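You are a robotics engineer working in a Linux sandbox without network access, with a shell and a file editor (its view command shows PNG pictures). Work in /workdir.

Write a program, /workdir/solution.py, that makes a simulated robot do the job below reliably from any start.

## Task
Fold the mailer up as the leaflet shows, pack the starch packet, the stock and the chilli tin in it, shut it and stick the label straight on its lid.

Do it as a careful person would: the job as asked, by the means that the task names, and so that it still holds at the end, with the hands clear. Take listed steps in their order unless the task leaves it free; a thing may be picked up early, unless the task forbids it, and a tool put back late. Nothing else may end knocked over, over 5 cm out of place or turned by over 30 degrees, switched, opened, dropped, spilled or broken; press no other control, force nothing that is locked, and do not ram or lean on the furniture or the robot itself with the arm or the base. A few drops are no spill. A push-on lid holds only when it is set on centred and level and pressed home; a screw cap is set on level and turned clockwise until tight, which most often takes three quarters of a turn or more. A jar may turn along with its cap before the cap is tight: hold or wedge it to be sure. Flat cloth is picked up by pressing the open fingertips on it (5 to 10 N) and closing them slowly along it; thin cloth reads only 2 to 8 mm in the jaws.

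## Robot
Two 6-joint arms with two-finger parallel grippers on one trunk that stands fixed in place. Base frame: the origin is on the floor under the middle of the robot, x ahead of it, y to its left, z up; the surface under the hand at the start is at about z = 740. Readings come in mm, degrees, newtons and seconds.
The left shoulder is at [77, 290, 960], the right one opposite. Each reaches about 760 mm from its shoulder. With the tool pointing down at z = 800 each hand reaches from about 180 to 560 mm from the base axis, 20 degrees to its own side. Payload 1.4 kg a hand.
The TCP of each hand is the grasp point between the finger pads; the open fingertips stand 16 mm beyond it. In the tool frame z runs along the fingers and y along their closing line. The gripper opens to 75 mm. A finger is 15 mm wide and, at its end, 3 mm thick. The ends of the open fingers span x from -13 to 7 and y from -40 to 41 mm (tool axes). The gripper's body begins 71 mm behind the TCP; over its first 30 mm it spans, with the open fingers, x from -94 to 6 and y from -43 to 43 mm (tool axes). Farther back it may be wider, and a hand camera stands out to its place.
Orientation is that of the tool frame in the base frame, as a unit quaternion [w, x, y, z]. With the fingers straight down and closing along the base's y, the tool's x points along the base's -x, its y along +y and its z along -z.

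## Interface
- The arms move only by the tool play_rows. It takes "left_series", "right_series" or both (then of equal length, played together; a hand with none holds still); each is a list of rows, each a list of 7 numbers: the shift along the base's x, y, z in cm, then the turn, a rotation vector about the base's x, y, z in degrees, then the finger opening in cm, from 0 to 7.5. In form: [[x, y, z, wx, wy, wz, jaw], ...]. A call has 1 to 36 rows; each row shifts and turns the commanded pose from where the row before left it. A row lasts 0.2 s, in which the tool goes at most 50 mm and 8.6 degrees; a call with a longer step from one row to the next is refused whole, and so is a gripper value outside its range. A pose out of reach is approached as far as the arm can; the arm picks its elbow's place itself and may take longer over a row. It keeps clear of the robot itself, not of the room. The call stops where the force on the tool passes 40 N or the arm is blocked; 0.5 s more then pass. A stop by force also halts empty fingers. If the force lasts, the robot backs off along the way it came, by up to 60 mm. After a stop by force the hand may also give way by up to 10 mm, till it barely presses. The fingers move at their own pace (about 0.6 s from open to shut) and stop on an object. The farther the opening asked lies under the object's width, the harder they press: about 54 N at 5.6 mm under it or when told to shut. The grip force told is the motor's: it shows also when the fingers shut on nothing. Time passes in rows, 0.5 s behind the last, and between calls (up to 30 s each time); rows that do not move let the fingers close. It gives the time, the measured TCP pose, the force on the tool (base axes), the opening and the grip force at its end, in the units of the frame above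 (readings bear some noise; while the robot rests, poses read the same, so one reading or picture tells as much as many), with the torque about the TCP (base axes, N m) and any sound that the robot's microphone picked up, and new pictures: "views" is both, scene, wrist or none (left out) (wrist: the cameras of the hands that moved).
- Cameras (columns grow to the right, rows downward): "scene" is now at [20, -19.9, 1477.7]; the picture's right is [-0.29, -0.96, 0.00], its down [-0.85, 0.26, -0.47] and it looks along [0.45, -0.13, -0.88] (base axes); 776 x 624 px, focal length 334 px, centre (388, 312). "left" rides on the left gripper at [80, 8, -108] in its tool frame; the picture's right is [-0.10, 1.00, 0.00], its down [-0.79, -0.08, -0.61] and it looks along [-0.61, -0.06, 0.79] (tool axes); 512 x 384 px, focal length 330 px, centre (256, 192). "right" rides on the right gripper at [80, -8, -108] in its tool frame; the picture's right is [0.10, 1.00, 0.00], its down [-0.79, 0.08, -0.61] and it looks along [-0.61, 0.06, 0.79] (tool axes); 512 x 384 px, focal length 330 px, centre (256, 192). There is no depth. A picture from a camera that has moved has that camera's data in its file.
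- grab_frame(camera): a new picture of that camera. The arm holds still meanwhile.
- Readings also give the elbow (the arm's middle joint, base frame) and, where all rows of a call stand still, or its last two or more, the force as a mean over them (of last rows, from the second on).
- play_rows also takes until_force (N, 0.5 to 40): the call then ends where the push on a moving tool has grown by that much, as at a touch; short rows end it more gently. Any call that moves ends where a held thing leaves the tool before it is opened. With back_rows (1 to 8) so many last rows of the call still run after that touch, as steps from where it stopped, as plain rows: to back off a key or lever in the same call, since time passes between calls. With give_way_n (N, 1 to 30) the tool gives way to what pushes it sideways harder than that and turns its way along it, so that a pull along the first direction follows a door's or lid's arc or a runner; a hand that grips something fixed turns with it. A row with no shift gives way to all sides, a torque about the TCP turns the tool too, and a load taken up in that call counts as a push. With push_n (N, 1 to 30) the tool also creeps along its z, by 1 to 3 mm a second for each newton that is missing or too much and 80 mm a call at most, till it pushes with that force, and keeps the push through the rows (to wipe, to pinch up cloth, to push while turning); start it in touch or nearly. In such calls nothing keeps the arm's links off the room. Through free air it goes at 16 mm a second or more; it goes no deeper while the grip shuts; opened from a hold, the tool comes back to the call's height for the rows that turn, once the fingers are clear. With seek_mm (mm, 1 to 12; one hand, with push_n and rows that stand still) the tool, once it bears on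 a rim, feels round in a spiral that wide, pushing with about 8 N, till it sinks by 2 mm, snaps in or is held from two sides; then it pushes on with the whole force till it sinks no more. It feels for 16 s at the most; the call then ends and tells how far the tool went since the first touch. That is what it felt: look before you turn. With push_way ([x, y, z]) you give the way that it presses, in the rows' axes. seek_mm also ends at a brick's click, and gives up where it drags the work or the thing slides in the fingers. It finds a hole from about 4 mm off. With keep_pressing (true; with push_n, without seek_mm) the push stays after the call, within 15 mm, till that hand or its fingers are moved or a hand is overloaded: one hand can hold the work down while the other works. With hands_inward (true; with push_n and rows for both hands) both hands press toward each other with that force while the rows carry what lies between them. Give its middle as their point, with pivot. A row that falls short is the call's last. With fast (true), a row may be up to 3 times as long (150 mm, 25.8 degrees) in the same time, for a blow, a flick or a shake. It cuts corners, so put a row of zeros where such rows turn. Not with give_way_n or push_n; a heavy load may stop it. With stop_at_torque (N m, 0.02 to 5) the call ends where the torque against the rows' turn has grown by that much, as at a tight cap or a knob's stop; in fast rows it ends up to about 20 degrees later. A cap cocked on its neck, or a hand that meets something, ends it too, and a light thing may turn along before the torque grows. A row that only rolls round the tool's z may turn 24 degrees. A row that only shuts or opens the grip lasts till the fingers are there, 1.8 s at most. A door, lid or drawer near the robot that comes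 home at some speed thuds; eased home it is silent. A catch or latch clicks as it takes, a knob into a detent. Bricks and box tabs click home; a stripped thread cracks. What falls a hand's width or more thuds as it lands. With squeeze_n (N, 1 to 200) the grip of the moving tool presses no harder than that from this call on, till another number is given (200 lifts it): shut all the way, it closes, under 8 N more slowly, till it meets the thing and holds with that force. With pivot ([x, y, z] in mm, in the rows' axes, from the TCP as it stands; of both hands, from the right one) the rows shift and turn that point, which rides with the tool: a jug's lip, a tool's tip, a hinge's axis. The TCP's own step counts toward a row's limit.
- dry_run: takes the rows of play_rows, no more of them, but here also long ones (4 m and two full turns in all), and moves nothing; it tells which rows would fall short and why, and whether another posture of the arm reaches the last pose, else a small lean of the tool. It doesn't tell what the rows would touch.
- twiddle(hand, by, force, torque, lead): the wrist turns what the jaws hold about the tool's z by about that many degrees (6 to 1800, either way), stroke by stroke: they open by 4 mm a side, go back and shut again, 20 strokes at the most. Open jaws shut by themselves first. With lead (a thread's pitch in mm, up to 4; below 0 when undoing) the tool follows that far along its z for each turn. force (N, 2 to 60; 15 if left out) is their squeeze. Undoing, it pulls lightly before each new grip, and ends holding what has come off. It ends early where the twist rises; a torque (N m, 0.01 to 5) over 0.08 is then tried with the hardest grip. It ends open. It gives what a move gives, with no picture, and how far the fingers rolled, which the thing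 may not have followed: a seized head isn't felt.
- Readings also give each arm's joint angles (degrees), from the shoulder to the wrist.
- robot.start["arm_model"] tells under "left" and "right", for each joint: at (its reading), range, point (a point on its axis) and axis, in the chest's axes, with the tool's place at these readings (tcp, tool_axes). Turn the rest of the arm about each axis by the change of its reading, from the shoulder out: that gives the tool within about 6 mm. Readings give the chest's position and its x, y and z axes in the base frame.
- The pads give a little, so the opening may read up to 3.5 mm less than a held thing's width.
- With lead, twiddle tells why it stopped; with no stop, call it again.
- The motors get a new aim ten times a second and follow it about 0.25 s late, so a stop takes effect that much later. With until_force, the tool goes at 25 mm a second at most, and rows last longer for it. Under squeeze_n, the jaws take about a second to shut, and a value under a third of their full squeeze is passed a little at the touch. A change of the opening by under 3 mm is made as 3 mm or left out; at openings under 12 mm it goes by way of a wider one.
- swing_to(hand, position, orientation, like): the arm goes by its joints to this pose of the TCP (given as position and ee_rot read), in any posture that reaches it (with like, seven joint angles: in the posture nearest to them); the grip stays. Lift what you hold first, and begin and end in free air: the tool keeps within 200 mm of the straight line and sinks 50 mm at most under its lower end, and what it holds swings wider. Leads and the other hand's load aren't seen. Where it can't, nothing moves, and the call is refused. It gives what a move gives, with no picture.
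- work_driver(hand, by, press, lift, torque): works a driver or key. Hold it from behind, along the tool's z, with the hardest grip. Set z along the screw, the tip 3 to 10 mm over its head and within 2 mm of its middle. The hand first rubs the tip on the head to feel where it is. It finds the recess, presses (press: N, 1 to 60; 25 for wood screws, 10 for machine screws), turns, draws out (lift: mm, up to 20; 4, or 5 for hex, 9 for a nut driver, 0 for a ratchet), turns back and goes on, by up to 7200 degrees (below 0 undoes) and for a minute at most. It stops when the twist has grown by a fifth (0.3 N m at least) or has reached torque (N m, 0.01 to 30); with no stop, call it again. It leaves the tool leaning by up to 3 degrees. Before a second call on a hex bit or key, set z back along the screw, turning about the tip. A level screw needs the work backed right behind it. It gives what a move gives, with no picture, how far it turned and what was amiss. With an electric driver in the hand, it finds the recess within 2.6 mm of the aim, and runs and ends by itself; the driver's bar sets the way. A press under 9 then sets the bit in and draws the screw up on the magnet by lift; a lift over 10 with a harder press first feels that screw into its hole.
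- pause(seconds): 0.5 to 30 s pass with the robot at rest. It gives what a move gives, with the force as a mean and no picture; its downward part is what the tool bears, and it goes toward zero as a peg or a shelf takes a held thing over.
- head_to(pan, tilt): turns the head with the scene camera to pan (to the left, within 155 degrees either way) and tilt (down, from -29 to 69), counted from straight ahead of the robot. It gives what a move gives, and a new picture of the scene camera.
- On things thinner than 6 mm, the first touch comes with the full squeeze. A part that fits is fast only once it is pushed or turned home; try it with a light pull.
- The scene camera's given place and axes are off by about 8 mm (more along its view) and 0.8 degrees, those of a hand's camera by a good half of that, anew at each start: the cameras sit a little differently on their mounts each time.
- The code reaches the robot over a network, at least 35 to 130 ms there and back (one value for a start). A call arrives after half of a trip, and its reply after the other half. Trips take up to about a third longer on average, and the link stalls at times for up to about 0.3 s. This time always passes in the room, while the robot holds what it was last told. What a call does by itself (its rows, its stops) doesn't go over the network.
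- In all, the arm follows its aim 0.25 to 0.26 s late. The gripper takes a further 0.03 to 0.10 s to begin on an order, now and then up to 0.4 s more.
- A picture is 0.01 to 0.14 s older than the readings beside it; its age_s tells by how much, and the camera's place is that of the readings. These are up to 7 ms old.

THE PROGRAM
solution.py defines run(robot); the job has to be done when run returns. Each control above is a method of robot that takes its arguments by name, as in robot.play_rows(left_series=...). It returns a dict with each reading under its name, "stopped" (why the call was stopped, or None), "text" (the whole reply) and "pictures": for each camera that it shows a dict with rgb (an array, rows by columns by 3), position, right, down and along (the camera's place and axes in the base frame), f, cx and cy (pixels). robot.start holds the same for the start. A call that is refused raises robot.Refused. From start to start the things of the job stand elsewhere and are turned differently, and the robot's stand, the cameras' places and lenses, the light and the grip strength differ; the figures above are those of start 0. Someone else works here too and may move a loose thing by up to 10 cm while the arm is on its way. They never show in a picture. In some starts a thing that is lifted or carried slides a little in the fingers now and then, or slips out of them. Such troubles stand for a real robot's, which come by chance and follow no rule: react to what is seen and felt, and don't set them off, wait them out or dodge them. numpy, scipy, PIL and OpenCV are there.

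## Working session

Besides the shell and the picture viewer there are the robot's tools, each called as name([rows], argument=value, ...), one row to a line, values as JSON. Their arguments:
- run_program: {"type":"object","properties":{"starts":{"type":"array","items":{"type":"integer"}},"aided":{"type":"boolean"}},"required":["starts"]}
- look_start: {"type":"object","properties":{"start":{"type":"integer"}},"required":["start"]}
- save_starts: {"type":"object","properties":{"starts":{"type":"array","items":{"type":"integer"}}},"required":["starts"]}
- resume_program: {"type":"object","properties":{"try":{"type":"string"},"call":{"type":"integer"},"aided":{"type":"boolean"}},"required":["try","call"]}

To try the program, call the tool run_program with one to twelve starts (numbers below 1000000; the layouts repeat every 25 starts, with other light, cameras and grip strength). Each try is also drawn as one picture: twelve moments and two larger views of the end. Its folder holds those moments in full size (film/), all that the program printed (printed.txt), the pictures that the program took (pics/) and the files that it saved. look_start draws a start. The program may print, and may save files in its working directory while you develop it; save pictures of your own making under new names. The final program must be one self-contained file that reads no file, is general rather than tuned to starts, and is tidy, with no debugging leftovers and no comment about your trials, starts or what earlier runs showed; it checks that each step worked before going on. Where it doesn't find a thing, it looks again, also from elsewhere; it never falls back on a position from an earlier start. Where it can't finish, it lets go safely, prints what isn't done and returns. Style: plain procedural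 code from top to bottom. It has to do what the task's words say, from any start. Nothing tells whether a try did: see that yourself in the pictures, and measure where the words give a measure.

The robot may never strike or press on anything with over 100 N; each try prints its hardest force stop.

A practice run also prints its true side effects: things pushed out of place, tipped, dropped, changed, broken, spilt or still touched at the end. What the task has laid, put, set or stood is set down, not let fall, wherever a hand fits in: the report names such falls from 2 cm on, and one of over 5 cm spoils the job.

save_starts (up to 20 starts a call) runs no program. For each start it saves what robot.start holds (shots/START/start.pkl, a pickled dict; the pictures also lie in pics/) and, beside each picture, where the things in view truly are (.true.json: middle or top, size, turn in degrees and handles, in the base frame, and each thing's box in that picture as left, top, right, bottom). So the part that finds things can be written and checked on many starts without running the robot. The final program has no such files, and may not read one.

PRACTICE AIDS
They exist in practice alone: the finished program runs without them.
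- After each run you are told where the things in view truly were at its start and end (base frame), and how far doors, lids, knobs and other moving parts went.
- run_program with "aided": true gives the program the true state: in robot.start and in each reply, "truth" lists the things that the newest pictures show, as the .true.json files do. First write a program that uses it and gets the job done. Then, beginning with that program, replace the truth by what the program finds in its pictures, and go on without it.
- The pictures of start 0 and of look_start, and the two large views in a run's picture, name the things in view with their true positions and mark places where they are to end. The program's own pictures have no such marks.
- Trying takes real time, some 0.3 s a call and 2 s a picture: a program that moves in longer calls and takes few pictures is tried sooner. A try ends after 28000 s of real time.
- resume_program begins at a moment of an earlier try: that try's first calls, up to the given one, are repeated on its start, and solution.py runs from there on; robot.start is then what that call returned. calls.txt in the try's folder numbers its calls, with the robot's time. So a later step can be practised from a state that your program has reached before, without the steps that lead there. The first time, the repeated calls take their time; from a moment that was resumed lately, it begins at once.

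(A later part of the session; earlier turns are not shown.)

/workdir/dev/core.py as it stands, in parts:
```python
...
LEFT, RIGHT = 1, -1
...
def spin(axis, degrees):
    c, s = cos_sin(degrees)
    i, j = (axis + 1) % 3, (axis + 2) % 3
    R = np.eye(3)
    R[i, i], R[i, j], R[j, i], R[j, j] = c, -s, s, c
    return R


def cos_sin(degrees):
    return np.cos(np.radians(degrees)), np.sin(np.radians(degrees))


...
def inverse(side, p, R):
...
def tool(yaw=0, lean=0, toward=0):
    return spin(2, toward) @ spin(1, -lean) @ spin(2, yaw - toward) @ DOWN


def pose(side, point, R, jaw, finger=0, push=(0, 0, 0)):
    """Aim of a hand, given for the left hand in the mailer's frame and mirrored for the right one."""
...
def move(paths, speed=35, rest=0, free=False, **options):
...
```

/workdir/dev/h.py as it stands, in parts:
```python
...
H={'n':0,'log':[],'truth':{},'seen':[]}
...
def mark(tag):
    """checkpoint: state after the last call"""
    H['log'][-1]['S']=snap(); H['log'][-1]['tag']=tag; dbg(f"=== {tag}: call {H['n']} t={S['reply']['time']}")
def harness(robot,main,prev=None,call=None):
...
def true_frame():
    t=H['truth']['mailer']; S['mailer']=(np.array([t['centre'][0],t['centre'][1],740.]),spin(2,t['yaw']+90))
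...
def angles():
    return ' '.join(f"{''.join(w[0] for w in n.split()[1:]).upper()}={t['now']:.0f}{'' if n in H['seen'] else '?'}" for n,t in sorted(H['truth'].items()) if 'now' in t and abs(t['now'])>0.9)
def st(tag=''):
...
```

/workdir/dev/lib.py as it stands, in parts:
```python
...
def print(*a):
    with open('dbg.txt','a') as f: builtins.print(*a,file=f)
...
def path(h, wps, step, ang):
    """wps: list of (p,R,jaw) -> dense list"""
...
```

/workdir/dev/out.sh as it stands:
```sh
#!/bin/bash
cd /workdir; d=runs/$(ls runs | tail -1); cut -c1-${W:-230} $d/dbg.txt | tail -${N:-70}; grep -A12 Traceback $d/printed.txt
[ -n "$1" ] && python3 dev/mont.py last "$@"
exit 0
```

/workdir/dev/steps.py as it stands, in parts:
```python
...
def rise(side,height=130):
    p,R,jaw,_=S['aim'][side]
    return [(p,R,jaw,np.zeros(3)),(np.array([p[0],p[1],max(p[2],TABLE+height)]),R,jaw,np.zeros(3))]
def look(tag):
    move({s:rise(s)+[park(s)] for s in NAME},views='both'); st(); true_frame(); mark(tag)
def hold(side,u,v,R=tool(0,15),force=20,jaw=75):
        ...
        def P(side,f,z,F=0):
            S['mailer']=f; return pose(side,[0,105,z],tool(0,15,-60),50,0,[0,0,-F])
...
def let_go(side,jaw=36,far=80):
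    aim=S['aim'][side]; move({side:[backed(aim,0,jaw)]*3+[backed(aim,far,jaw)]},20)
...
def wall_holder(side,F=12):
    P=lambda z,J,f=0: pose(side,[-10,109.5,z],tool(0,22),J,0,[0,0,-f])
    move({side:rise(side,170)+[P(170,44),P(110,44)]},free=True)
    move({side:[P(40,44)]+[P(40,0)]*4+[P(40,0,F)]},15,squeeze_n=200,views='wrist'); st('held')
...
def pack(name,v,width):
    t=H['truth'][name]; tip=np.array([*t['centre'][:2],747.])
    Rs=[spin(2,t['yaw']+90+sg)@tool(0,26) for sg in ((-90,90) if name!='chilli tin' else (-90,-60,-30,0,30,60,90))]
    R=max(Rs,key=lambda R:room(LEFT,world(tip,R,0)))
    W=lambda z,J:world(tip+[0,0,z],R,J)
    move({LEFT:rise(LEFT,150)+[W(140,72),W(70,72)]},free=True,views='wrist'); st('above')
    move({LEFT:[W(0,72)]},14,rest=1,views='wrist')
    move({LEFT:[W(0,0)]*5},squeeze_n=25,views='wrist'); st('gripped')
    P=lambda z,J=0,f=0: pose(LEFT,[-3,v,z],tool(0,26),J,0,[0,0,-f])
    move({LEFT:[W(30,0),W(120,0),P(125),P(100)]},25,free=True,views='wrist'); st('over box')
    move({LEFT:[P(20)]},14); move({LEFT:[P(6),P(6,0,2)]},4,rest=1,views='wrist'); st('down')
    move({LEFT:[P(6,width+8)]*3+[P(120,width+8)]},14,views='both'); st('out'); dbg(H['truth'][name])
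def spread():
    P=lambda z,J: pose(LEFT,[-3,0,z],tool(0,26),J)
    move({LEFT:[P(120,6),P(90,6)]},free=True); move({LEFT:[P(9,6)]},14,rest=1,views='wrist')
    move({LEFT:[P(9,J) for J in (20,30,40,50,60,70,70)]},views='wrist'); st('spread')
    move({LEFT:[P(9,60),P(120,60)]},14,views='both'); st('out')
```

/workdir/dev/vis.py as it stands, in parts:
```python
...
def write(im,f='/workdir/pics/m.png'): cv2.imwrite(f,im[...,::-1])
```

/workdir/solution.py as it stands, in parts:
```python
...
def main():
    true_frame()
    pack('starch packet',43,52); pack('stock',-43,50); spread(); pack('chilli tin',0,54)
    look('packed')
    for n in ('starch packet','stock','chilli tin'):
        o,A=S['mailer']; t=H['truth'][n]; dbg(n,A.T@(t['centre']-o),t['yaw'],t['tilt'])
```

```bash
cd /workdir; W=130 dev/out.sh left -c 6 -s 0.55
```

```text
#147 above L[ 53 353 74]e[ 3 1 -3]F[0 0 1]w72 R[ -34 -214 191]e[ 5 -1 1]F[-2 0 -1]w50 M[414 -12 741]-94,0 BW=89? FW=89? LBE=90 LFE
#149 gripped L[ 48 354 6]e[-1 1 -1]F[0 0 1]w52 R[ -34 -214 191]e[5 0 1]F[-3 -1 -1]w50 M[414 -12 741]-94,0 BW=89? FW=89? LBE=90 LFE
#150 over box L[-8 45 97]e[-5 2 -3]F[0 1 1]w52 R[ -34 -214 191]e[5 0 1]F[-2 0 -1]w50 M[418 -25 741]-98,0 BW=89 FW=89 LBE=90 LFE=90
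#152 down L[-3 40 11]e[ 0 -3 5]F[-1 0 4]w52 R[ -34 -214 191]e[5 0 1]F[-3 1 0]w50 M[415 -24 741]-98,0 BW=89 FW=89 LBE=90 LFE=90 LIW
#153 out L[ -2 39 121]e[ 1 -4 1]F[ 0 0 -1]w60 R[ -33 -214 191]e[5 0 1]F[-2 0 -1]w50 M[413 -20 741]-99,0 BW=89 FW=89 LBE=90 LFE=90?
{'name': 'starch packet', 'centre': [416.0, 36.0, 753.0], 'size': [100.0, 52.0, 20.0], 'yaw': 176.0, 'tilt': 0, 'foot_top_z': [743
   #154 >> left hand out of reach, approached as far as the arm can row 17 (row 17: joint 4 at its end (1 is at the shoulder); sho
#154 above L[140 333 148]e[0 0 0]F[-8 1 -3]w72 R[ -33 -214 191]e[5 0 1]F[-2 0 -1]w50 M[413 -17 741]-101,0 BW=89? FW=89? LBE=90? LF
#156 gripped L[133 343 7]e[-5 1 0]F[-3 1 1]w50 R[ -33 -214 191]e[5 0 1]F[-2 0 0]w50 M[413 -17 741]-101,0 BW=89? FW=89? LBE=90 LFE=
#157 over box L[-25 5 92]e[-22 48 -8]F[-2 7 1]w50 R[ -27 -223 193]e[12 -9 3]F[ 1 -4 4]w50 M[ 447 -159 786]-47,23 BW=89? FW=89 LBE=
#159 down L[ 8 -87 15]e[ 11 -44 9]F[-1 1 4]w50 R[ -28 -213 197]e[10 1 7]F[ 0 -1 1]w50 M[ 554 -183 741]3,0 BW=91 FW=89 LBE=90 LFE=9
#160 out L[ 11 -90 124]e[ 14 -47 4]F[-1 3 -2]w58 R[ -29 -213 197]e[10 1 7]F[0 0 1]w50 M[ 555 -185 741]4,0 BW=91 FW=89 LBE=90 LFE=9
{'name': 'stock', 'centre': [421.0, -92.0, 750.0], 'size': [85.0, 50.0, 20.0], 'yaw': 176.0, 'tilt': 0, 'foot_top_z': [740.0, 760.
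#163 spread L[-2 1 10]e[1 1 1]F[-1 1 2]w70 R[ -29 -213 196]e[10 1 6]F[0 0 1]w50 M[ 555 -185 741]4,0 BW=91 FW=89 LBE=90 LFE=90? LIW
#164 out L[ -3 2 122]e[0 2 2]F[-1 3 -3]w60 R[ -29 -213 195]e[9 1 5]F[ 0 -1 1]w50 M[ 555 -185 741]4,0 BW=91 FW=89 LBE=90 LFE=90? LI
#165 above L[-46 363 83]e[-4 0 6]F[ 1 -1 2]w72 R[ -30 -213 195]e[9 1 5]F[0 0 1]w50 M[ 555 -185 741]4,0 BW=91 FW=89 LBE=90 LFE=90? 
#167 gripped L[-36 362 7]e[ 6 -1 0]F[-1 0 4]w52 R[ -30 -213 195]e[9 1 5]F[-1 -1 0]w50 M[ 555 -185 741]4,0 BW=91 FW=89 LBE=90 LFE=9
#168 over box L[-1 -2 94]e[ 2 -2 -6]F[-1 1 0]w52 R[ -30 -213 195]e[9 1 5]F[0 0 1]w50 M[ 555 -185 741]4,0 BW=91 FW=89 LBE=90 LFE=90
#170 down L[-5 3 6]e[-2 3 0]F[ 0 -1 5]w52 R[ -30 -213 195]e[9 1 5]F[0 0 1]w50 M[ 555 -185 741]4,0 BW=91 FW=89 LBE=90 LFE=90? LIW=8
#171 out L[ 0 0 121]e[3 0 1]F[ 0 0 -2]w62 R[ -30 -213 195]e[8 1 5]F[0 1 1]w50 M[ 555 -185 741]4,0 BW=91 FW=89 LBE=90 LFE=90? LIW=8
{'name': 'chilli tin', 'centre': [408.0, -5.0, 750.0], 'size': [54.0, 54.0, 20.0], 'yaw': -124.0, 'tilt': 0, 'foot_top_z': [740.0,
#172  L[-39 210 193]e[1 0 3]F[-2 0 -1]w49 R[ -34 -209 192]e[6 1 2]F[ 0 -1 2]w50 M[ 555 -185 741]4,0 BW=91 FW=89 LBE=90? LFE=90? LI
=== packed: call 172 t=453.5
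starch packet [-2.5 78.4 13. ] -86.0 0
stock [102.1 127.2  10. ] 176.0 0
chilli tin [189.8 134.1  10. ] -124.0 0
/workdir/runs/042_start2 23
```

View /workdir/pics/m.png

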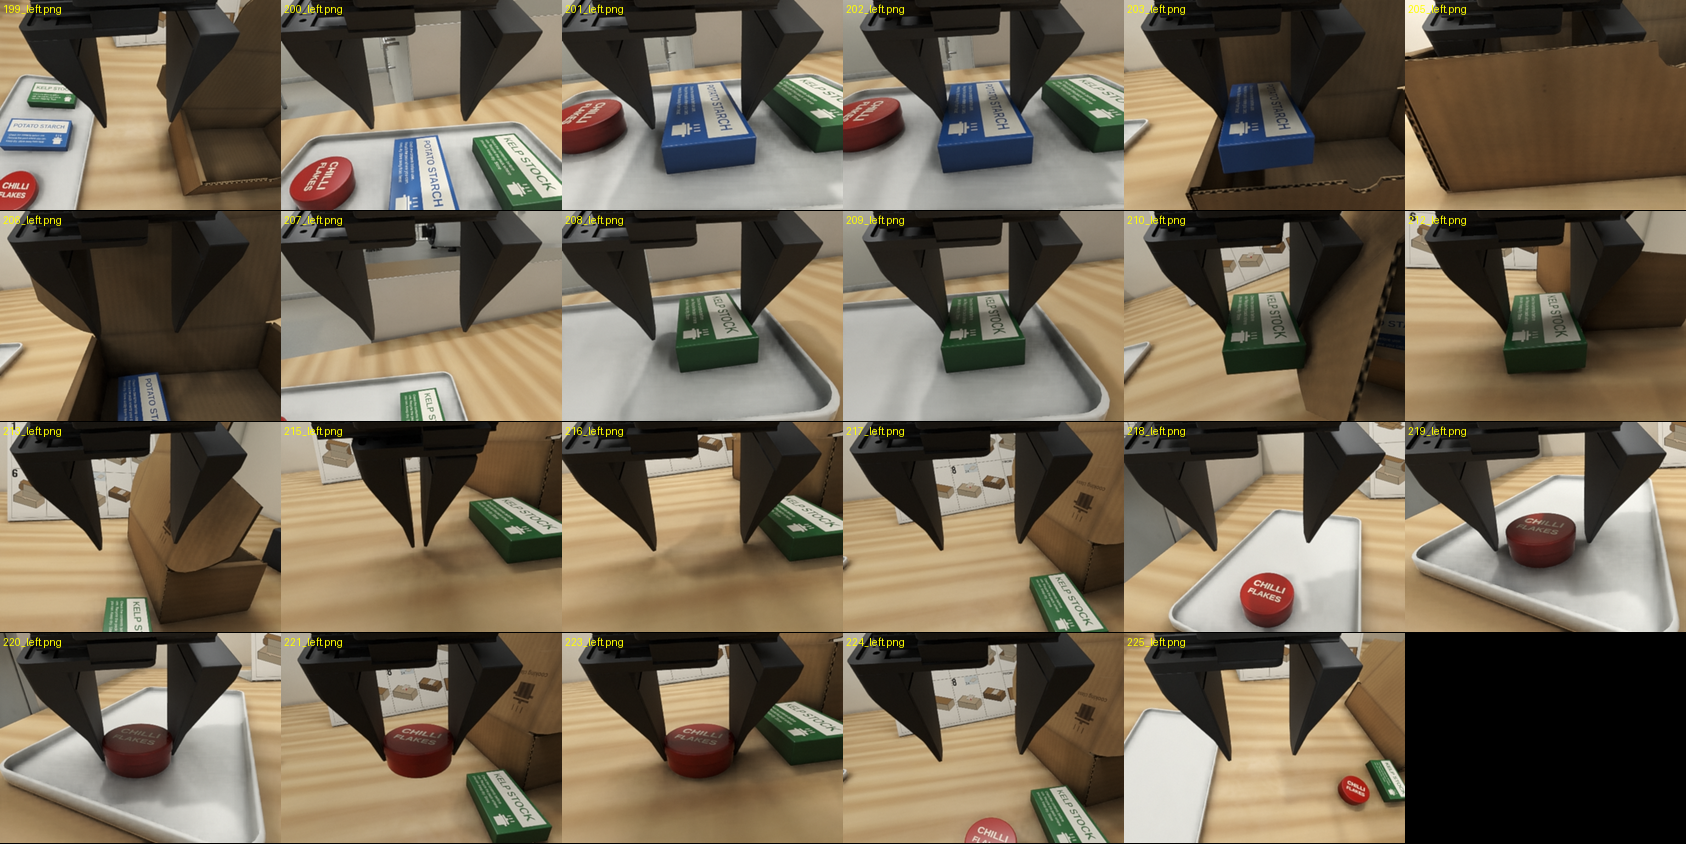

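```bash
cd /workdir; python3 - <<'EOF'
s=open('dev/steps.py').read()
s=s.replace("""    move({LEFT:rise(LEFT,150)+[W(140,72),W(70,72)]},free=True,views='wrist'); st('above')""","""    V=lambda v,J: pose(LEFT,[-30,v,125],tool(0,22),J)
    move({LEFT:[V(300,72),W(90,72),W(70,72)]},free=True,views='wrist'); st('above')""")
s=s.replace("""[W(30,0),W(120,0),P(125),P(100)]""","""[W(30,0),W(70,0),V(300,0),V(v,0),P(100)]""")
s=s.replace("""+[P(120,width+8)]},14,views='both')""","""+[P(100,width+8),V(v,width+8)]},14,views='both')""")
s=s.replace("""[P(9,60),P(120,60)]""","""[P(9,60),P(100,60),pose(LEFT,[-30,0,125],tool(0,22),60)]""")
open('dev/steps.py','w').write(s)
EOF
sed -i 's/^    true_frame()$/    true_frame(); move({RIGHT:[pose(RIGHT,[-60,300,190],tool(0,10,-90),50)]})/; s/; pack(.stock/; true_frame(); pack('"'"'stock/; s/; spread(); pack/; true_frame(); spread(); true_frame(); pack/' solution.py; cat solution.py
```

```text
import sys; sys.path.insert(0,'/workdir/dev')
from steps import *
def run(robot): harness(robot,main,'041',146)
def main():
    true_frame(); move({RIGHT:[pose(RIGHT,[-60,300,190],tool(0,10,-90),50)]})
    pack('starch packet',43,52); true_frame(); pack('stock',-43,50); true_frame(); spread(); true_frame(); pack('chilli tin',0,54)
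    look('packed')
    for n in ('starch packet','stock','chilli tin'):
        o,A=S['mailer']; t=H['truth'][n]; dbg(n,A.T@(t['centre']-o),t['yaw'],t['tilt'])
```

resume_program(try="041_start2", call=146, aided=true)

```text
start 2: the program ran to its end; ended at 458 s after 27 calls; force stops 0; side effects: none; picture: runs/043_start2/film.png
truly, at the start (base frame, mm): mailer middle [405.0, -50.0, 741.0], turned -97.0 degrees; starch packet middle [488.0, 336.0, 754.0], turned -97.0 degrees; mailer inside top [409.0, -51.0, 743.0], turned -97.0 degrees; stock middle [575.0, 320.0, 754.0], turned -97.0 degrees; chilli tin middle [398.0, 352.0, 754.0], turned -100.0 degrees; label middle [483.0, -454.0, 815.0], turned -75.0 degrees; mailer front wall middle [308.0, -38.0, 741.0], turned to 0.0 degrees (shut 90.0, open 0.0); mailer right front ear middle [292.0, -174.0, 741.0], turned to -0.0 degrees (shut 90.0, open 0.0); mailer left inner wall middle [434.0, 177.0, 741.0], turned to 0.0 degrees (shut 90.0, open 0.0); mailer left front ear middle [327.0, 99.0, 741.0], turned to -0.0 degrees (shut 90.0, open 0.0); mailer left wall top middle [429.0, 138.0, 741.0], turned to 0.0 degrees (shut 90.0, open 0.0); mailer left outer wall middle [424.0, 99.0, 741.0], turned to 0.0 degrees (shut 90.0, open 0.0); mailer right outer wall middle [386.0, -199.0, 741.0], turned to 0.0 degrees (shut 90.0, open 0.0); white goods tray middle [485.0, 337.0, 747.0], turned -100.0 degrees; mailer right wall top middle [381.0, -239.0, 741.0], turned to 0.0 degrees (shut 90.0, open 0.0); mailer back wall middle [502.0, -63.0, 741.0], turned to -0.0 degrees (shut 90.0, open 0.0)
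truly, at the end (base frame, mm): mailer middle [415.0, -13.0, 741.0], turned -94.0 degrees; starch packet middle [421.0, 67.0, 753.0], turned 176.0 degrees; mailer inside top [419.0, -13.0, 743.0], turned -94.0 degrees; stock middle [417.0, -67.0, 753.0], turned -177.0 degrees; chilli tin middle [412.0, -5.0, 753.0], turned -125.0 degrees; label middle [483.0, -454.0, 815.0], turned -75.0 degrees; mailer left lid wing middle [488.0, 112.0, 875.0], turned to 0.1 degrees (shut 90.0, open 0.0); mailer right lid wing middle [471.0, -146.0, 875.0], turned to -1.0 degrees (shut 90.0, open 0.0); mailer left wall top middle [422.0, 97.0, 815.0], turned to 88.5 degrees (shut 90.0, open 0.0); mailer right wall top middle [408.0, -123.0, 814.0], turned to 92.8 degrees (shut 90.0, open 0.0); mailer left front ear middle [388.0, 99.0, 777.0], turned to 89.5 degrees (shut 90.0, open 0.0); mailer left outer wall middle [423.0, 101.0, 778.0], turned to 89.7 degrees (shut 90.0, open 0.0); mailer right front ear middle [374.0, -120.0, 777.0], turned to 89.5 degrees (shut 90.0, open 0.0); mailer right outer wall middle [408.0, -126.0, 778.0], turned to 89.6 degrees (shut 90.0, open 0.0); mailer left inner wall middle [422.0, 94.0, 779.0], turned to 91.7 degrees (shut 90.0, open 0.0); mailer right inner wall middle [408.0, -119.0, 778.0], turned to 86.6 degrees (shut 90.0, open 0.0)
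truly, parts that move: mailer front wall turns from 90 (shut) to 0 (open) degrees: 0 at the start, 0 to 89.2 on the way, 89.2 at the end; mailer right front ear turns from 90 (shut) to 0 (open) degrees: -0 at the start, -0 to 89.5 on the way, 89.5 at the end; mailer left inner wall turns from 90 (shut) to 0 (open) degrees: 0 at the start, 0 to 91.7 on the way, 91.7 at the end; mailer left front ear turns from 90 (shut) to 0 (open) degrees: -0 at the start, -0 to 89.5 on the way, 89.5 at the end; mailer left wall top turns from 90 (shut) to 0 (open) degrees: 0 at the start, 0 to 88.8 on the way, 88.5 at the end; mailer left outer wall turns from 90 (shut) to 0 (open) degrees: 0 at the start, 0 to 89.7 on the way, 89.7 at the end; mailer right outer wall turns from 90 (shut) to 0 (open) degrees: 0 at the start, 0 to 89.6 on the way, 89.6 at the end; mailer right wall top turns from 90 (shut) to 0 (open) degrees: 0 at the start, 0 to 92.8 on the way, 92.8 at the end
```

```bash
cd /workdir; W=130 dev/out.sh scene -c 5 -s 0.65
```

```text
#148 above L[ 50 353 77]e[0 1 0]F[1 0 1]w72 R[ -59 -303 190]e[ 1 -3 0]F[2 0 1]w50 M[414 -12 741]-94,0 BW=89? FW=89? LBE=90 LFE=90?
#150 gripped L[ 49 354 7]e[0 2 0]F[-1 -1 2]w52 R[ -59 -303 190]e[ 1 -3 0]F[2 0 0]w50 M[414 -12 741]-94,0 BW=89? FW=89? LBE=90 LFE=
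#151 over box L[-5 44 95]e[-2 1 -5]F[-2 2 0]w52 R[ -59 -303 190]e[ 1 -3 0]F[ 1 -1 -1]w50 M[414 -12 741]-94,0 BW=89 FW=89 LBE=90 LF
#153 down L[-3 44 9]e[0 1 3]F[0 0 4]w52 R[ -59 -303 190]e[ 1 -3 0]F[0 0 0]w50 M[414 -12 741]-94,0 BW=89 FW=89 LBE=90 LFE=90 LIW=91
#154 out L[-28 42 129]e[ 2 -1 4]F[ 2 0 -2]w60 R[ -59 -303 190]e[ 1 -3 0]F[ 2 -1 0]w50 M[414 -12 741]-94,0 BW=89 FW=89 LBE=90 LFE=9
{'name': 'starch packet', 'centre': [415.0, 36.0, 753.0], 'size': [100.0, 52.0, 20.0], 'yaw': 176.0, 'tilt': 0, 'foot_top_z': [743
#155 above L[143 341 83]e[ 6 -2 6]F[ 2 -1 0]w72 R[ -59 -303 190]e[ 1 -3 0]F[2 1 0]w50 M[414 -12 741]-94,0 BW=89? FW=89? LBE=90 LFE
#157 gripped L[139 344 7]e[1 1 0]F[-3 0 1]w50 R[ -59 -303 190]e[ 1 -3 0]F[1 0 1]w50 M[414 -12 741]-94,0 BW=89? FW=89? LBE=90 LFE=9
#158 over box L[ -8 -43 95]e[-5 0 -5]F[ 2 -2 1]w50 R[ -59 -303 190]e[ 1 -3 0]F[ 1 -1 0]w50 M[414 -12 741]-94,0 BW=89 FW=89 LBE=90?
#160 down L[ -1 -41 10]e[2 2 4]F[-1 1 5]w50 R[ -60 -303 190]e[ 0 -3 0]F[ 1 1 -1]w50 M[414 -12 741]-94,0 BW=89 FW=89 LBE=90 LFE=90?
#161 out L[-26 -42 127]e[4 1 2]F[ 3 -3 -1]w58 R[ -60 -303 190]e[ 0 -3 0]F[1 0 0]w50 M[414 -12 741]-94,0 BW=89 FW=89 LBE=90? LFE=90
{'name': 'stock', 'centre': [414.0, -47.0, 753.0], 'size': [85.0, 50.0, 20.0], 'yaw': 176.0, 'tilt': 0, 'foot_top_z': [743.0, 763.
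#164 spread L[ 0 4 11]e[3 4 2]F[0 0 2]w70 R[ -59 -303 190]e[ 1 -3 0]F[1 0 1]w50 M[415 -13 741]-94,0 BW=89 FW=89 LBE=90 LFE=90? LIW
#165 out L[-30 1 119]e[ 0 1 -6]F[ 0 0 -2]w60 R[ -59 -303 190]e[ 1 -3 0]F[0 0 0]w50 M[415 -13 741]-94,0 BW=89 FW=89 LBE=90? LFE=90 
#166 above L[-45 364 73]e[-2 0 -4]F[0 0 1]w70 R[ -61 -302 190]e[ 1 -3 0]F[1 0 1]w50 M[415 -13 741]-94,0 BW=89? FW=89? LBE=90? LFE=
#168 gripped L[-43 366 8]e[1 3 1]F[-1 0 2]w52 R[ -61 -302 190]e[ 0 -3 0]F[1 0 0]w50 M[415 -13 741]-94,0 BW=89? FW=89? LBE=90 LFE=9
#169 over box L[ -1 0 101]e[2 0 1]F[-2 1 1]w52 R[ -61 -302 190]e[ 0 -3 0]F[ 1 0 -1]w50 M[415 -13 741]-94,0 BW=89 FW=89 LBE=90 LFE=
#171 down L[-3 2 9]e[0 2 3]F[-1 1 5]w52 R[ -61 -302 190]e[ 0 -3 0]F[1 0 0]w50 M[415 -13 741]-94,0 BW=89 FW=89 LBE=90 LFE=90? LIW=9
#172 out L[-30 1 125]e[0 1 0]F[ 1 -1 0]w62 R[ -61 -302 190]e[ 0 -3 0]F[2 0 0]w50 M[415 -13 741]-94,0 BW=89 FW=89 LBE=90? LFE=90? L
{'name': 'chilli tin', 'centre': [412.0, -5.0, 753.0], 'size': [54.0, 54.0, 20.0], 'yaw': -125.0, 'tilt': 0, 'foot_top_z': [743.0,
#173  L[-39 213 188]e[ 1 3 -2]F[-1 0 0]w49 R[ -39 -211 190]e[ 1 -1 0]F[-3 0 -2]w50 M[415 -13 741]-94,0 BW=89? FW=89? LBE=90? LFE=9
=== packed: call 173 t=457.9
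starch packet [ 0.4 80.2 13. ] 176.0 0
stock [  5.8 -53.7  13. ] -177.0 0
chilli tin [-3.6  7.8 13. ] -125.0 0
/workdir/runs/043_start2 6
```

View /workdir/pics/m.png

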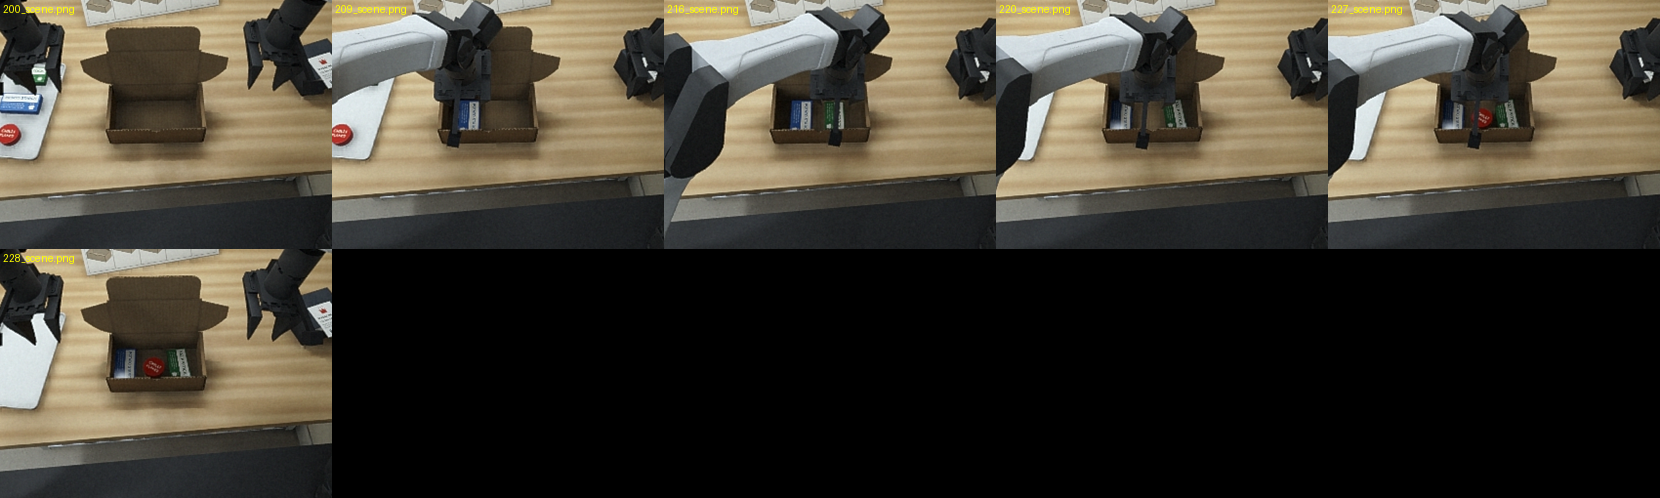

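```bash
cd /workdir
python3 - <<'EOF'
import sys; sys.path.insert(0,'dev')
from h import *
def show(tag,tip,R):
    q=inverse(LEFT,np.array(tip)-R@[2,0,16],R); print(tag,tip,q.round())
for cx in (340,410):
  for cy in (-60,60):
    print('cx,cy',cx,cy)
    for lean in (60,):
        show(f'wing start {lean}',[cx+100,cy+147,875],tool(90,lean,-90))
        show(f'wing end   {lean}',[cx+60,cy+62,875],tool(90,lean,-90))
    for lean in (0,25,45):
        show(f'tuck start {lean}',[cx+100,cy+40,980],tool(-90,lean,-90))
        show(f'tuck end   {lean}',[cx+45,cy+40,900],tool(-90,lean,-90))
        show(f'tuck in    {lean}',[cx-25,cy+40,840],spin(1,-45)@tool(-90,lean,-90))
EOF
```

```text
cx,cy 340 -60
wing start 60 [440, 87, 875] [  5.  38. 108.  26.  30. 100.]
wing end   60 [400, 2, 875] [ 19.  32. 121.  -3.  35. 125.]
tuck start 0 [440, -20, 980] [ 44.  61.  14. 105.  90. -46.]
tuck end   0 [385, -20, 900] [ 48.  58.  33.  89.  90. -42.]
tuck in    0 [315, -20, 840] [ 71.  32. 107.  23. 132. -26.]
tuck start 25 [440, -20, 980] [ 37.  54.  21.  89.  70. -50.]
tuck end   25 [385, -20, 900] [ 41.  32.  78.  53.  71. -46.]
tuck in    25 [315, -20, 840] [ 66.  16. 137. -18. 115. -45.]
tuck start 45 [440, -20, 980] [ 30.  31.  68.  54.  52. -50.]
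tuck end   45 [385, -20, 900] [ 35.  22. 100.  28.  54. -46.]
tuck in    45 [315, -20, 840] [ 58.  14. 152. -47.  93. -53.]
cx,cy 340 60
wing start 60 [440, 207, 875] [-13.  46.  93.  62.  32.  65.]
wing end   60 [400, 122, 875] [ -0.  33. 116.  31.  30.  89.]
tuck start 0 [440, 100, 980] [ 33.  52.  26. 103.  90. -57.]
tuck end   0 [385, 100, 900] [ 37.  31.  79.  70.  90. -53.]
tuck in    0 [315, 100, 840] [ 63.  11. 139.   5. 129. -36.]
tuck start 25 [440, 100, 980] [ 23.  30.  62.  77.  67. -64.]
tuck end   25 [385, 100, 900] [ 27.  18.  98.  52.  68. -61.]
tuck in    25 [315, 100, 840] [ 53.  -4. 161. -26. 105. -54.]
tuck start 45 [440, 100, 980] [ 15.  23.  79.  64.  47. -69.]
tuck end   45 [385, 100, 900] [ 18.  14. 110.  40.  48. -66.]
tuck in    45 [315, 100, 840] [ 36.  -2. 172. -49.  74. -64.]
cx,cy 410 -60
wing start 60 [510, 87, 875] [ 4. 51. 83. 39. 30. 98.]
wing end   60 [470, 2, 875] [ 16.  43. 100.  11.  34. 120.]
tuck start 0 [510, -20, 980] [ 39.  64.  14. 102.  90. -51.]
tuck end   0 [455, -20, 900] [ 43.  69.  14.  97.  90. -47.]
tuck in    0 [385, -20, 840] [ 62.  35. 102.  17. 129. -37.]
tuck start 25 [510, -20, 980] [ 32.  61.  14.  91.  69. -55.]
tuck end   25 [455, -20, 900] [ 36.  48.  51.  65.  70. -52.]
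tuck in    25 [385, -20, 840] [ 56.  22. 129. -19. 107. -52.]
tuck start 45 [510, -20, 980] [ 26.  61.  14.  81.  51. -55.]
tuck end   45 [455, -20, 900] [ 30.  36.  79.  39.  52. -51.]
tuck in    45 [385, -20, 840] [ 47.  21. 142. -42.  83. -59.]
cx,cy 410 60
wing start 60 [510, 207, 875] [-11.  60.  66.  72.  32.  69.]
wing end   60 [470, 122, 875] [-0. 45. 95. 41. 30. 89.]
tuck start 0 [510, 100, 980] [ 29.  61.  14. 105.  90. -61.]
tuck end   0 [455, 100, 900] [ 32.  47.  53.  80.  90. -58.]
tuck in    0 [385, 100, 840] [ 51.  17. 132.  -1. 124. -48.]
tuck start 25 [510, 100, 980] [ 20.  58.  14.  99.  67. -68.]
tuck end   25 [455, 100, 900] [ 23.  33.  76.  61.  67. -65.]
tuck in    25 [385, 100, 840] [ 40.   6. 151. -28.  95. -63.]
tuck start 45 [510, 100, 980] [ 13.  43.  46.  78.  46. -72.]
tuck end   45 [455, 100, 900] [ 15.  28.  89.  48.  47. -70.]
tuck in    45 [385, 100, 840] [ 26.   9. 158. -44.  66. -70.]
```

```bash
cd /workdir; cat >> dev/steps.py <<'EOF'
def shift_box(side,x,y,yaw=0):
    o,A=S['mailer']; a0=np.degrees(np.arctan2(A[1,0],A[0,0])); goal=np.array([x,y,TABLE]); aim=S['aim'][side]
    def moved(t,up,f=0):
        R=spin(2,t*(yaw-a0)); return o+t*(goal-o)+R@(aim[0]-o)+[0,0,up],R@aim[1],0,np.array([0,0,-f])
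    move({side:[moved(0,4),moved(.5,4),moved(1,4),moved(1,0),moved(1,0,12)]},10,views='both'); true_frame(); st('shifted')
def wing_fork(side,z=138):
    R=tool(90,60,-90)
    def W(w,J,T=0,gap=3,r=42):
        c,s=cos_sin(w); return pose(side,[61.5-r*s+gap*c,102+r*c+gap*s,z],R,J,1,[-T*c,-T*s,0])
    move({side:[pose(side,[-20,300,170],tool(30,30,-90),60),W(0,60,0,24,150),W(0,60,0,24,100)]},free=True,views='wrist'); st('beside')
    move({side:[W(0,60,0,24)]},14,views='wrist'); st('behind')
    move({side:[W(0,60,0,10),W(20,60,1),W(45,60,1.5),W(70,60,2),W(90,60,2.5)]},7,views='wrist'); st('90')
    move({side:[W(110,56,3),W(130,46,3)]},7,views='wrist'); st('130')
    C=pose(side,[58.5,64,z],R,0)
    move({side:[W(150,34,2),W(165,22,1),C,C,C,C]},7,squeeze_n=200,views='both'); st('squeezed')
def wing_release(side,z=138):
    R=tool(90,60,-90)
    move({side:[pose(side,[65,64,z],R,J,-1) for J in (14,28,42,56,70,70)]+[pose(side,[70,110,z+25],R,72,-1),pose(side,[70,210,z+50],R,72,-1)]},14,views='both'); st('released')
EOF
cat > solution.py <<'EOF'
import sys; sys.path.insert(0,'/workdir/dev')
from steps import *
def run(robot): harness(robot,main,'043',161)
def main():
    true_frame(); move({LEFT:[pose(LEFT,[-30,300,150],tool(0,22),50)]})
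    move({RIGHT:[pose(RIGHT,[-30,200,170],tool(0,22),44)]})
    wall_holder(RIGHT); shift_box(RIGHT,365,0); mark('held')
    wing_fork(LEFT); mark('left wing')
    let_go(RIGHT,40,70); move({RIGHT:[pose(RIGHT,[-50,110,130],tool(0,22),44),pose(RIGHT,[-50,260,150],tool(0,22),44)]},views='both'); true_frame()
    wing_fork(RIGHT); mark('right wing'); wing_release(RIGHT); mark('right released')
EOF
```

```text
(no output)
```

resume_program(try="043_start2", call=161, aided=true)

```text
start 2: the program ran to its end; ended at 478 s after 18 calls; force stops 0; side effects: kit box lid is still touched; kit box left dust is still touched; picture: runs/044_start2/film.png
truly, at the start (base frame, mm): mailer middle [405.0, -50.0, 741.0], turned -97.0 degrees; starch packet middle [488.0, 336.0, 754.0], turned -97.0 degrees; mailer inside top [409.0, -51.0, 743.0], turned -97.0 degrees; stock middle [575.0, 320.0, 754.0], turned -97.0 degrees; chilli tin middle [398.0, 352.0, 754.0], turned -100.0 degrees; label middle [483.0, -454.0, 815.0], turned -75.0 degrees; mailer front wall middle [308.0, -38.0, 741.0], turned to 0.0 degrees (shut 90.0, open 0.0); mailer right front ear middle [292.0, -174.0, 741.0], turned to -0.0 degrees (shut 90.0, open 0.0); mailer left inner wall middle [434.0, 177.0, 741.0], turned to 0.0 degrees (shut 90.0, open 0.0); mailer left front ear middle [327.0, 99.0, 741.0], turned to -0.0 degrees (shut 90.0, open 0.0); mailer left wall top middle [429.0, 138.0, 741.0], turned to 0.0 degrees (shut 90.0, open 0.0); mailer left outer wall middle [424.0, 99.0, 741.0], turned to 0.0 degrees (shut 90.0, open 0.0); mailer right outer wall middle [386.0, -199.0, 741.0], turned to 0.0 degrees (shut 90.0, open 0.0); white goods tray middle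 [485.0, 337.0, 747.0], turned -100.0 degrees; mailer right wall top middle [381.0, -239.0, 741.0], turned to 0.0 degrees (shut 90.0, open 0.0); mailer back wall middle [502.0, -63.0, 741.0], turned to -0.0 degrees (shut 90.0, open 0.0)
truly, at the end (base frame, mm): mailer middle [367.0, -11.0, 741.0], turned -88.0 degrees; starch packet middle [364.0, 38.0, 753.0], turned -179.0 degrees; mailer inside top [371.0, -10.0, 743.0], turned -88.0 degrees; stock middle [370.0, -45.0, 753.0], turned -179.0 degrees; chilli tin middle [397.0, 353.0, 754.0], turned -100.0 degrees; label middle [483.0, -454.0, 815.0], turned -75.0 degrees; mailer left lid wing middle [422.0, 66.0, 875.0], turned to 172.0 degrees (shut 90.0, open 0.0); mailer lid middle [428.0, -9.0, 874.0], turned to 0.1 degrees (shut 90.0, open 0.0); mailer left wall top middle [364.0, 100.0, 815.0], turned to 88.7 degrees (shut 90.0, open 0.0); mailer left back ear middle [398.0, 101.0, 777.0], turned to 89.6 degrees (shut 90.0, open 0.0); mailer left inner wall middle [364.0, 96.0, 779.0], turned to 90.8 degrees (shut 90.0, open 0.0); mailer tuck flap middle [428.0, -9.0, 967.0], turned to -0.3 degrees (shut 90.0, open 0.0); mailer left outer wall middle [364.0, 103.0, 778.0], turned to 89.6 degrees (shut 90.0, open 0.0); mailer back wall middle [429.0, -9.0, 778.0], turned to 90.0 degrees (shut 90.0, open 0.0); mailer right lid wing middle [404.0, -111.0, 875.0], turned to 91.4 degrees (shut 90.0, open 0.0); mailer right wall top middle [371.0, -121.0, 814.0], turned to 90.6 degrees (shut 90.0, open 0.0)
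truly, parts that move: mailer front wall turns from 90 (shut) to 0 (open) degrees: 0 at the start, 0 to 89.3 on the way, 89.3 at the end; mailer right front ear turns from 90 (shut) to 0 (open) degrees: -0 at the start, -0 to 90 on the way, 89.5 at the end; mailer left inner wall turns from 90 (shut) to 0 (open) degrees: 0 at the start, 0 to 90.8 on the way, 90.8 at the end; mailer left front ear turns from 90 (shut) to 0 (open) degrees: -0 at the start, -0 to 89.5 on the way, 89.5 at the end; mailer left wall top turns from 90 (shut) to 0 (open) degrees: 0 at the start, 0 to 88.8 on the way, 88.7 at the end; mailer left outer wall turns from 90 (shut) to 0 (open) degrees: 0 at the start, 0 to 89.6 on the way, 89.6 at the end; mailer right outer wall turns from 90 (shut) to 0 (open) degrees: 0 at the start, 0 to 90.3 on the way, 89.6 at the end; mailer right wall top turns from 90 (shut) to 0 (open) degrees: 0 at the start, 0 to 92.8 on the way, 90.6 at the end
```

```bash
cd /workdir; dev/out.sh _ -c 6 -s 0.55 | sed -E 's/(LBE|LFE|LIW|LOW|LWT|RBE|RFE|RIW|ROW|RWT|FW)=[0-9]+\?? ?//g'; python3 - <<'EOF'
s=open('/workdir/dev/h.py').read()
s=s.replace("if 'now' in t and abs(t['now'])>0.9)","if 'now' in t and abs(t['now'])>0.9 and not (H.get('brief') and abs(t['now']-88)<10 and not any(k in n for k in ('lid','tuck'))))")
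open('/workdir/dev/h.py','w').write(s)
EOF
```

```text
#165 held L[-26 302 154]e[4 2 4]F[ 1 0 -1]w52 R[ -12 -112 39]e[-2 -3 -1]F[-1 0 12]w9 M[414 -14 741]-93,0 BW=89 RLW=-1 
#166 shifted L[ 43 297 155]e[4 2 5]F[ 0 0 -2]w52 R[ -14 -109 40]e[-3 -6 0]F[-2 -1 15]w9 M[366 -6 741]-90,0 BW=89 RLW=-1 
=== held: call 166 t=441.6
#167 beside L[119 202 140]e[4 0 2]F[ 6 3 -2]w59 R[ -14 -109 40]e[-3 -6 0]F[-2 1 14]w9 M[366 -6 741]-90,0 BW=89 RLW=-1 
#168 behind L[115 145 137]e[ 0 1 -1]F[3 2 0]w59 R[ -14 -109 40]e[-3 -6 0]F[-1 0 15]w9 M[366 -6 741]-90,0 BW=89 RLW=-1 
#169 90 L[ 49 105 138]e[0 0 0]F[ 4 4 -1]w59 R[ -14 -109 40]e[-3 -6 0]F[ 0 1 14]w9 M[364 -6 741]-89,0 BW=89? LLW=90 L=2 RLW=-1 
#170 130 L[ 52 79 139]e[1 2 1]F[ 1 2 -2]w46 R[ -14 -109 40]e[-3 -6 0]F[-1 -1 15]w9 M[364 -6 741]-89,0 BW=89? LLW=132 L=-2 RLW=-1 
#171 squeezed L[ 57 68 138]e[-2 4 0]F[-2 2 1]w7 R[ -14 -109 40]e[-3 -6 0]F[ 0 -1 15]w9 M[365 -6 741]-89,0 BW=89? LLW=172 L=-1 RLW=-1 
=== left wing: call 171 t=455.5
#174 beside L[ 58 68 139]e[-2 3 1]F[-2 0 2]w6 R[ 116 -205 137]e[ 0 -3 -1]F[ 4 -2 -2]w60 M[367 -9 741]-88,0 BW=90 LLW=172 RLW=-1 
#175 behind L[ 58 68 139]e[-2 3 1]F[-2 1 1]w6 R[ 115 -144 140]e[-1 0 2]F[ 4 -1 -2]w60 M[367 -9 741]-88,0 BW=90 LLW=172 RLW=-1 
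#176 90 L[ 56 67 139]e[-4 2 1]F[-2 2 1]w6 R[ 48 -103 141]e[-1 2 3]F[ 3 -3 -1]w60 M[364 -9 741]-89,0 BW=90? LLW=172 RLW=93 
#177 130 L[ 57 68 139]e[-3 3 1]F[-2 1 1]w6 R[ 52 -76 144]e[1 1 6]F[ 1 -2 -1]w46 M[365 -10 742]-88,0 BW=90? LLW=172 L=-1 RLW=130 
#178 squeezed L[ 58 68 139]e[-2 3 1]F[-2 2 0]w6 R[ 60 -68 144]e[ 2 -4 6]F[-3 -2 3]w7 M[368 -9 741]-89,0 BW=90? LLW=172 RLW=172 
=== right wing: call 178 t=473.6
#179 released L[ 58 67 139]e[-2 2 1]F[-2 0 0]w6 R[ 33 -210 192]e[-1 0 4]F[-4 2 -1]w73 M[367 -11 741]-88,0 BW=90 LLW=172 RLW=91 
=== right released: call 179 t=477.8
/workdir/runs/044_start2 21
```

View /workdir/pics/m.png

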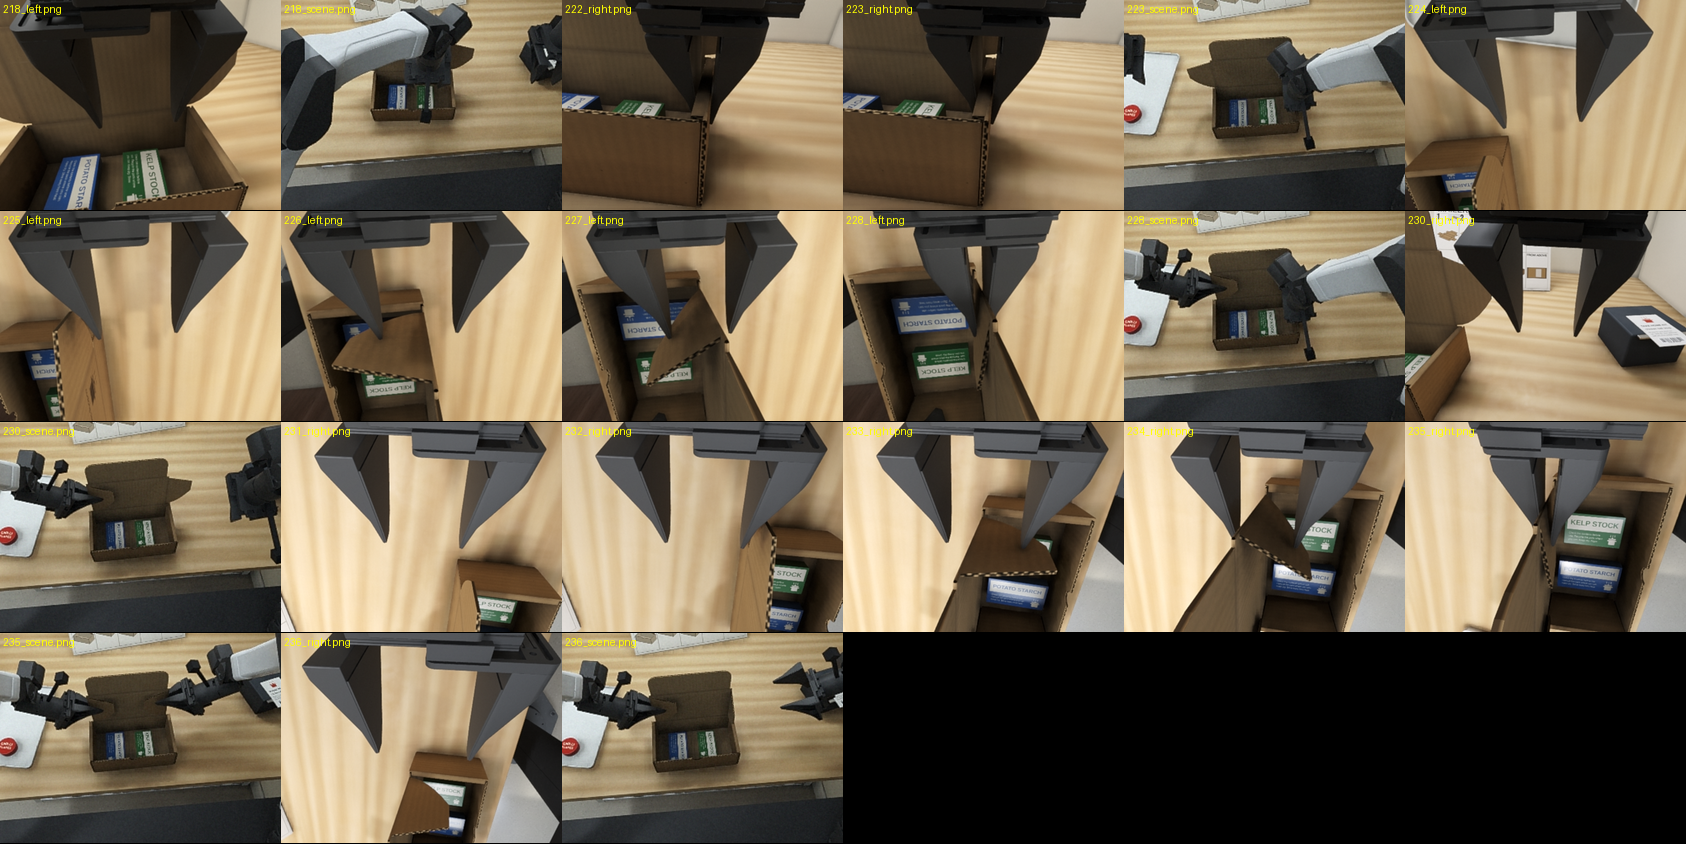

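```bash
cd /workdir
cat >> dev/steps.py <<'EOF'
def tuck_fork(side,top=130):
    R=tool(-90,45,-90)
    def W(w,J,T=0,gap=3,r=42,v=40):
        c,s=cos_sin(w); return pose(side,[61.5-r*s+gap*c,v,194.5+r*c+gap*s],R,J,-1,[-T*c,0,-T*s])
    move({side:[pose(side,[40,260,220],tool(20,45,-90),60),pose(side,[60,220,235],tool(-45,45,-90),60),W(0,60,0,26,42,150)]},free=True,views='wrist'); st('beside')
    move({side:[W(0,60,0,26)]},14,views='wrist'); st('behind')
    move({side:[W(0,60,0,10),W(20,60,1.5),W(45,60,3),W(70,60,4.5),W(90,58,5.5)]},7,views='both'); st('90')
    move({side:[W(110,48,5),W(top,38,3),W(top,35,0)]},5,rest=2,views='both'); st('corner')
def on_lid(side,d,fwd,J,f=0,h=88,gap=1.5,lean=45):
    c,s=cos_sin(d)
    return pose(side,[61.5-h*c+gap*s,40,74.5+h*s+gap*c],spin(1,-fwd)@tool(-90,lean,-90),J,1,[-f*s,0,-f*c])
def shut(side,J=35):
    U=lambda *a,**k: on_lid(side,*a,**k)
    move({side:[U(80,7,J),U(65,17,J,.5),U(50,27,J,1)]},8,views='both'); st('50')
    move({side:[U(35,37,J,1.5),U(20,45,J,2)]},6,views='both'); st('20')
    move({side:[U(19,30,46,2),U(18,15,60,2),U(17,8,70,2)]},6,views='both'); st('opened')
    move({side:[U(8,5,70,3),U(0,0,70,5),U(0,0,70,10)]},4,rest=2,views='both'); st('pressed')
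    move({side:[U(0,0,70,0),U(0,0,70,0,gap=60)]},6,views='both'); st('off')
EOF
cat > solution.py <<'EOF'
import sys; sys.path.insert(0,'/workdir/dev')
from steps import *
def run(robot): harness(robot,main,'044',179)
def main():
    H['brief']=1; true_frame(); tuck_fork(RIGHT); mark('corner')
    wing_release(LEFT); true_frame(); mark('left off')
    shut(RIGHT); look('shut')
EOF
```

```text
(no output)
```

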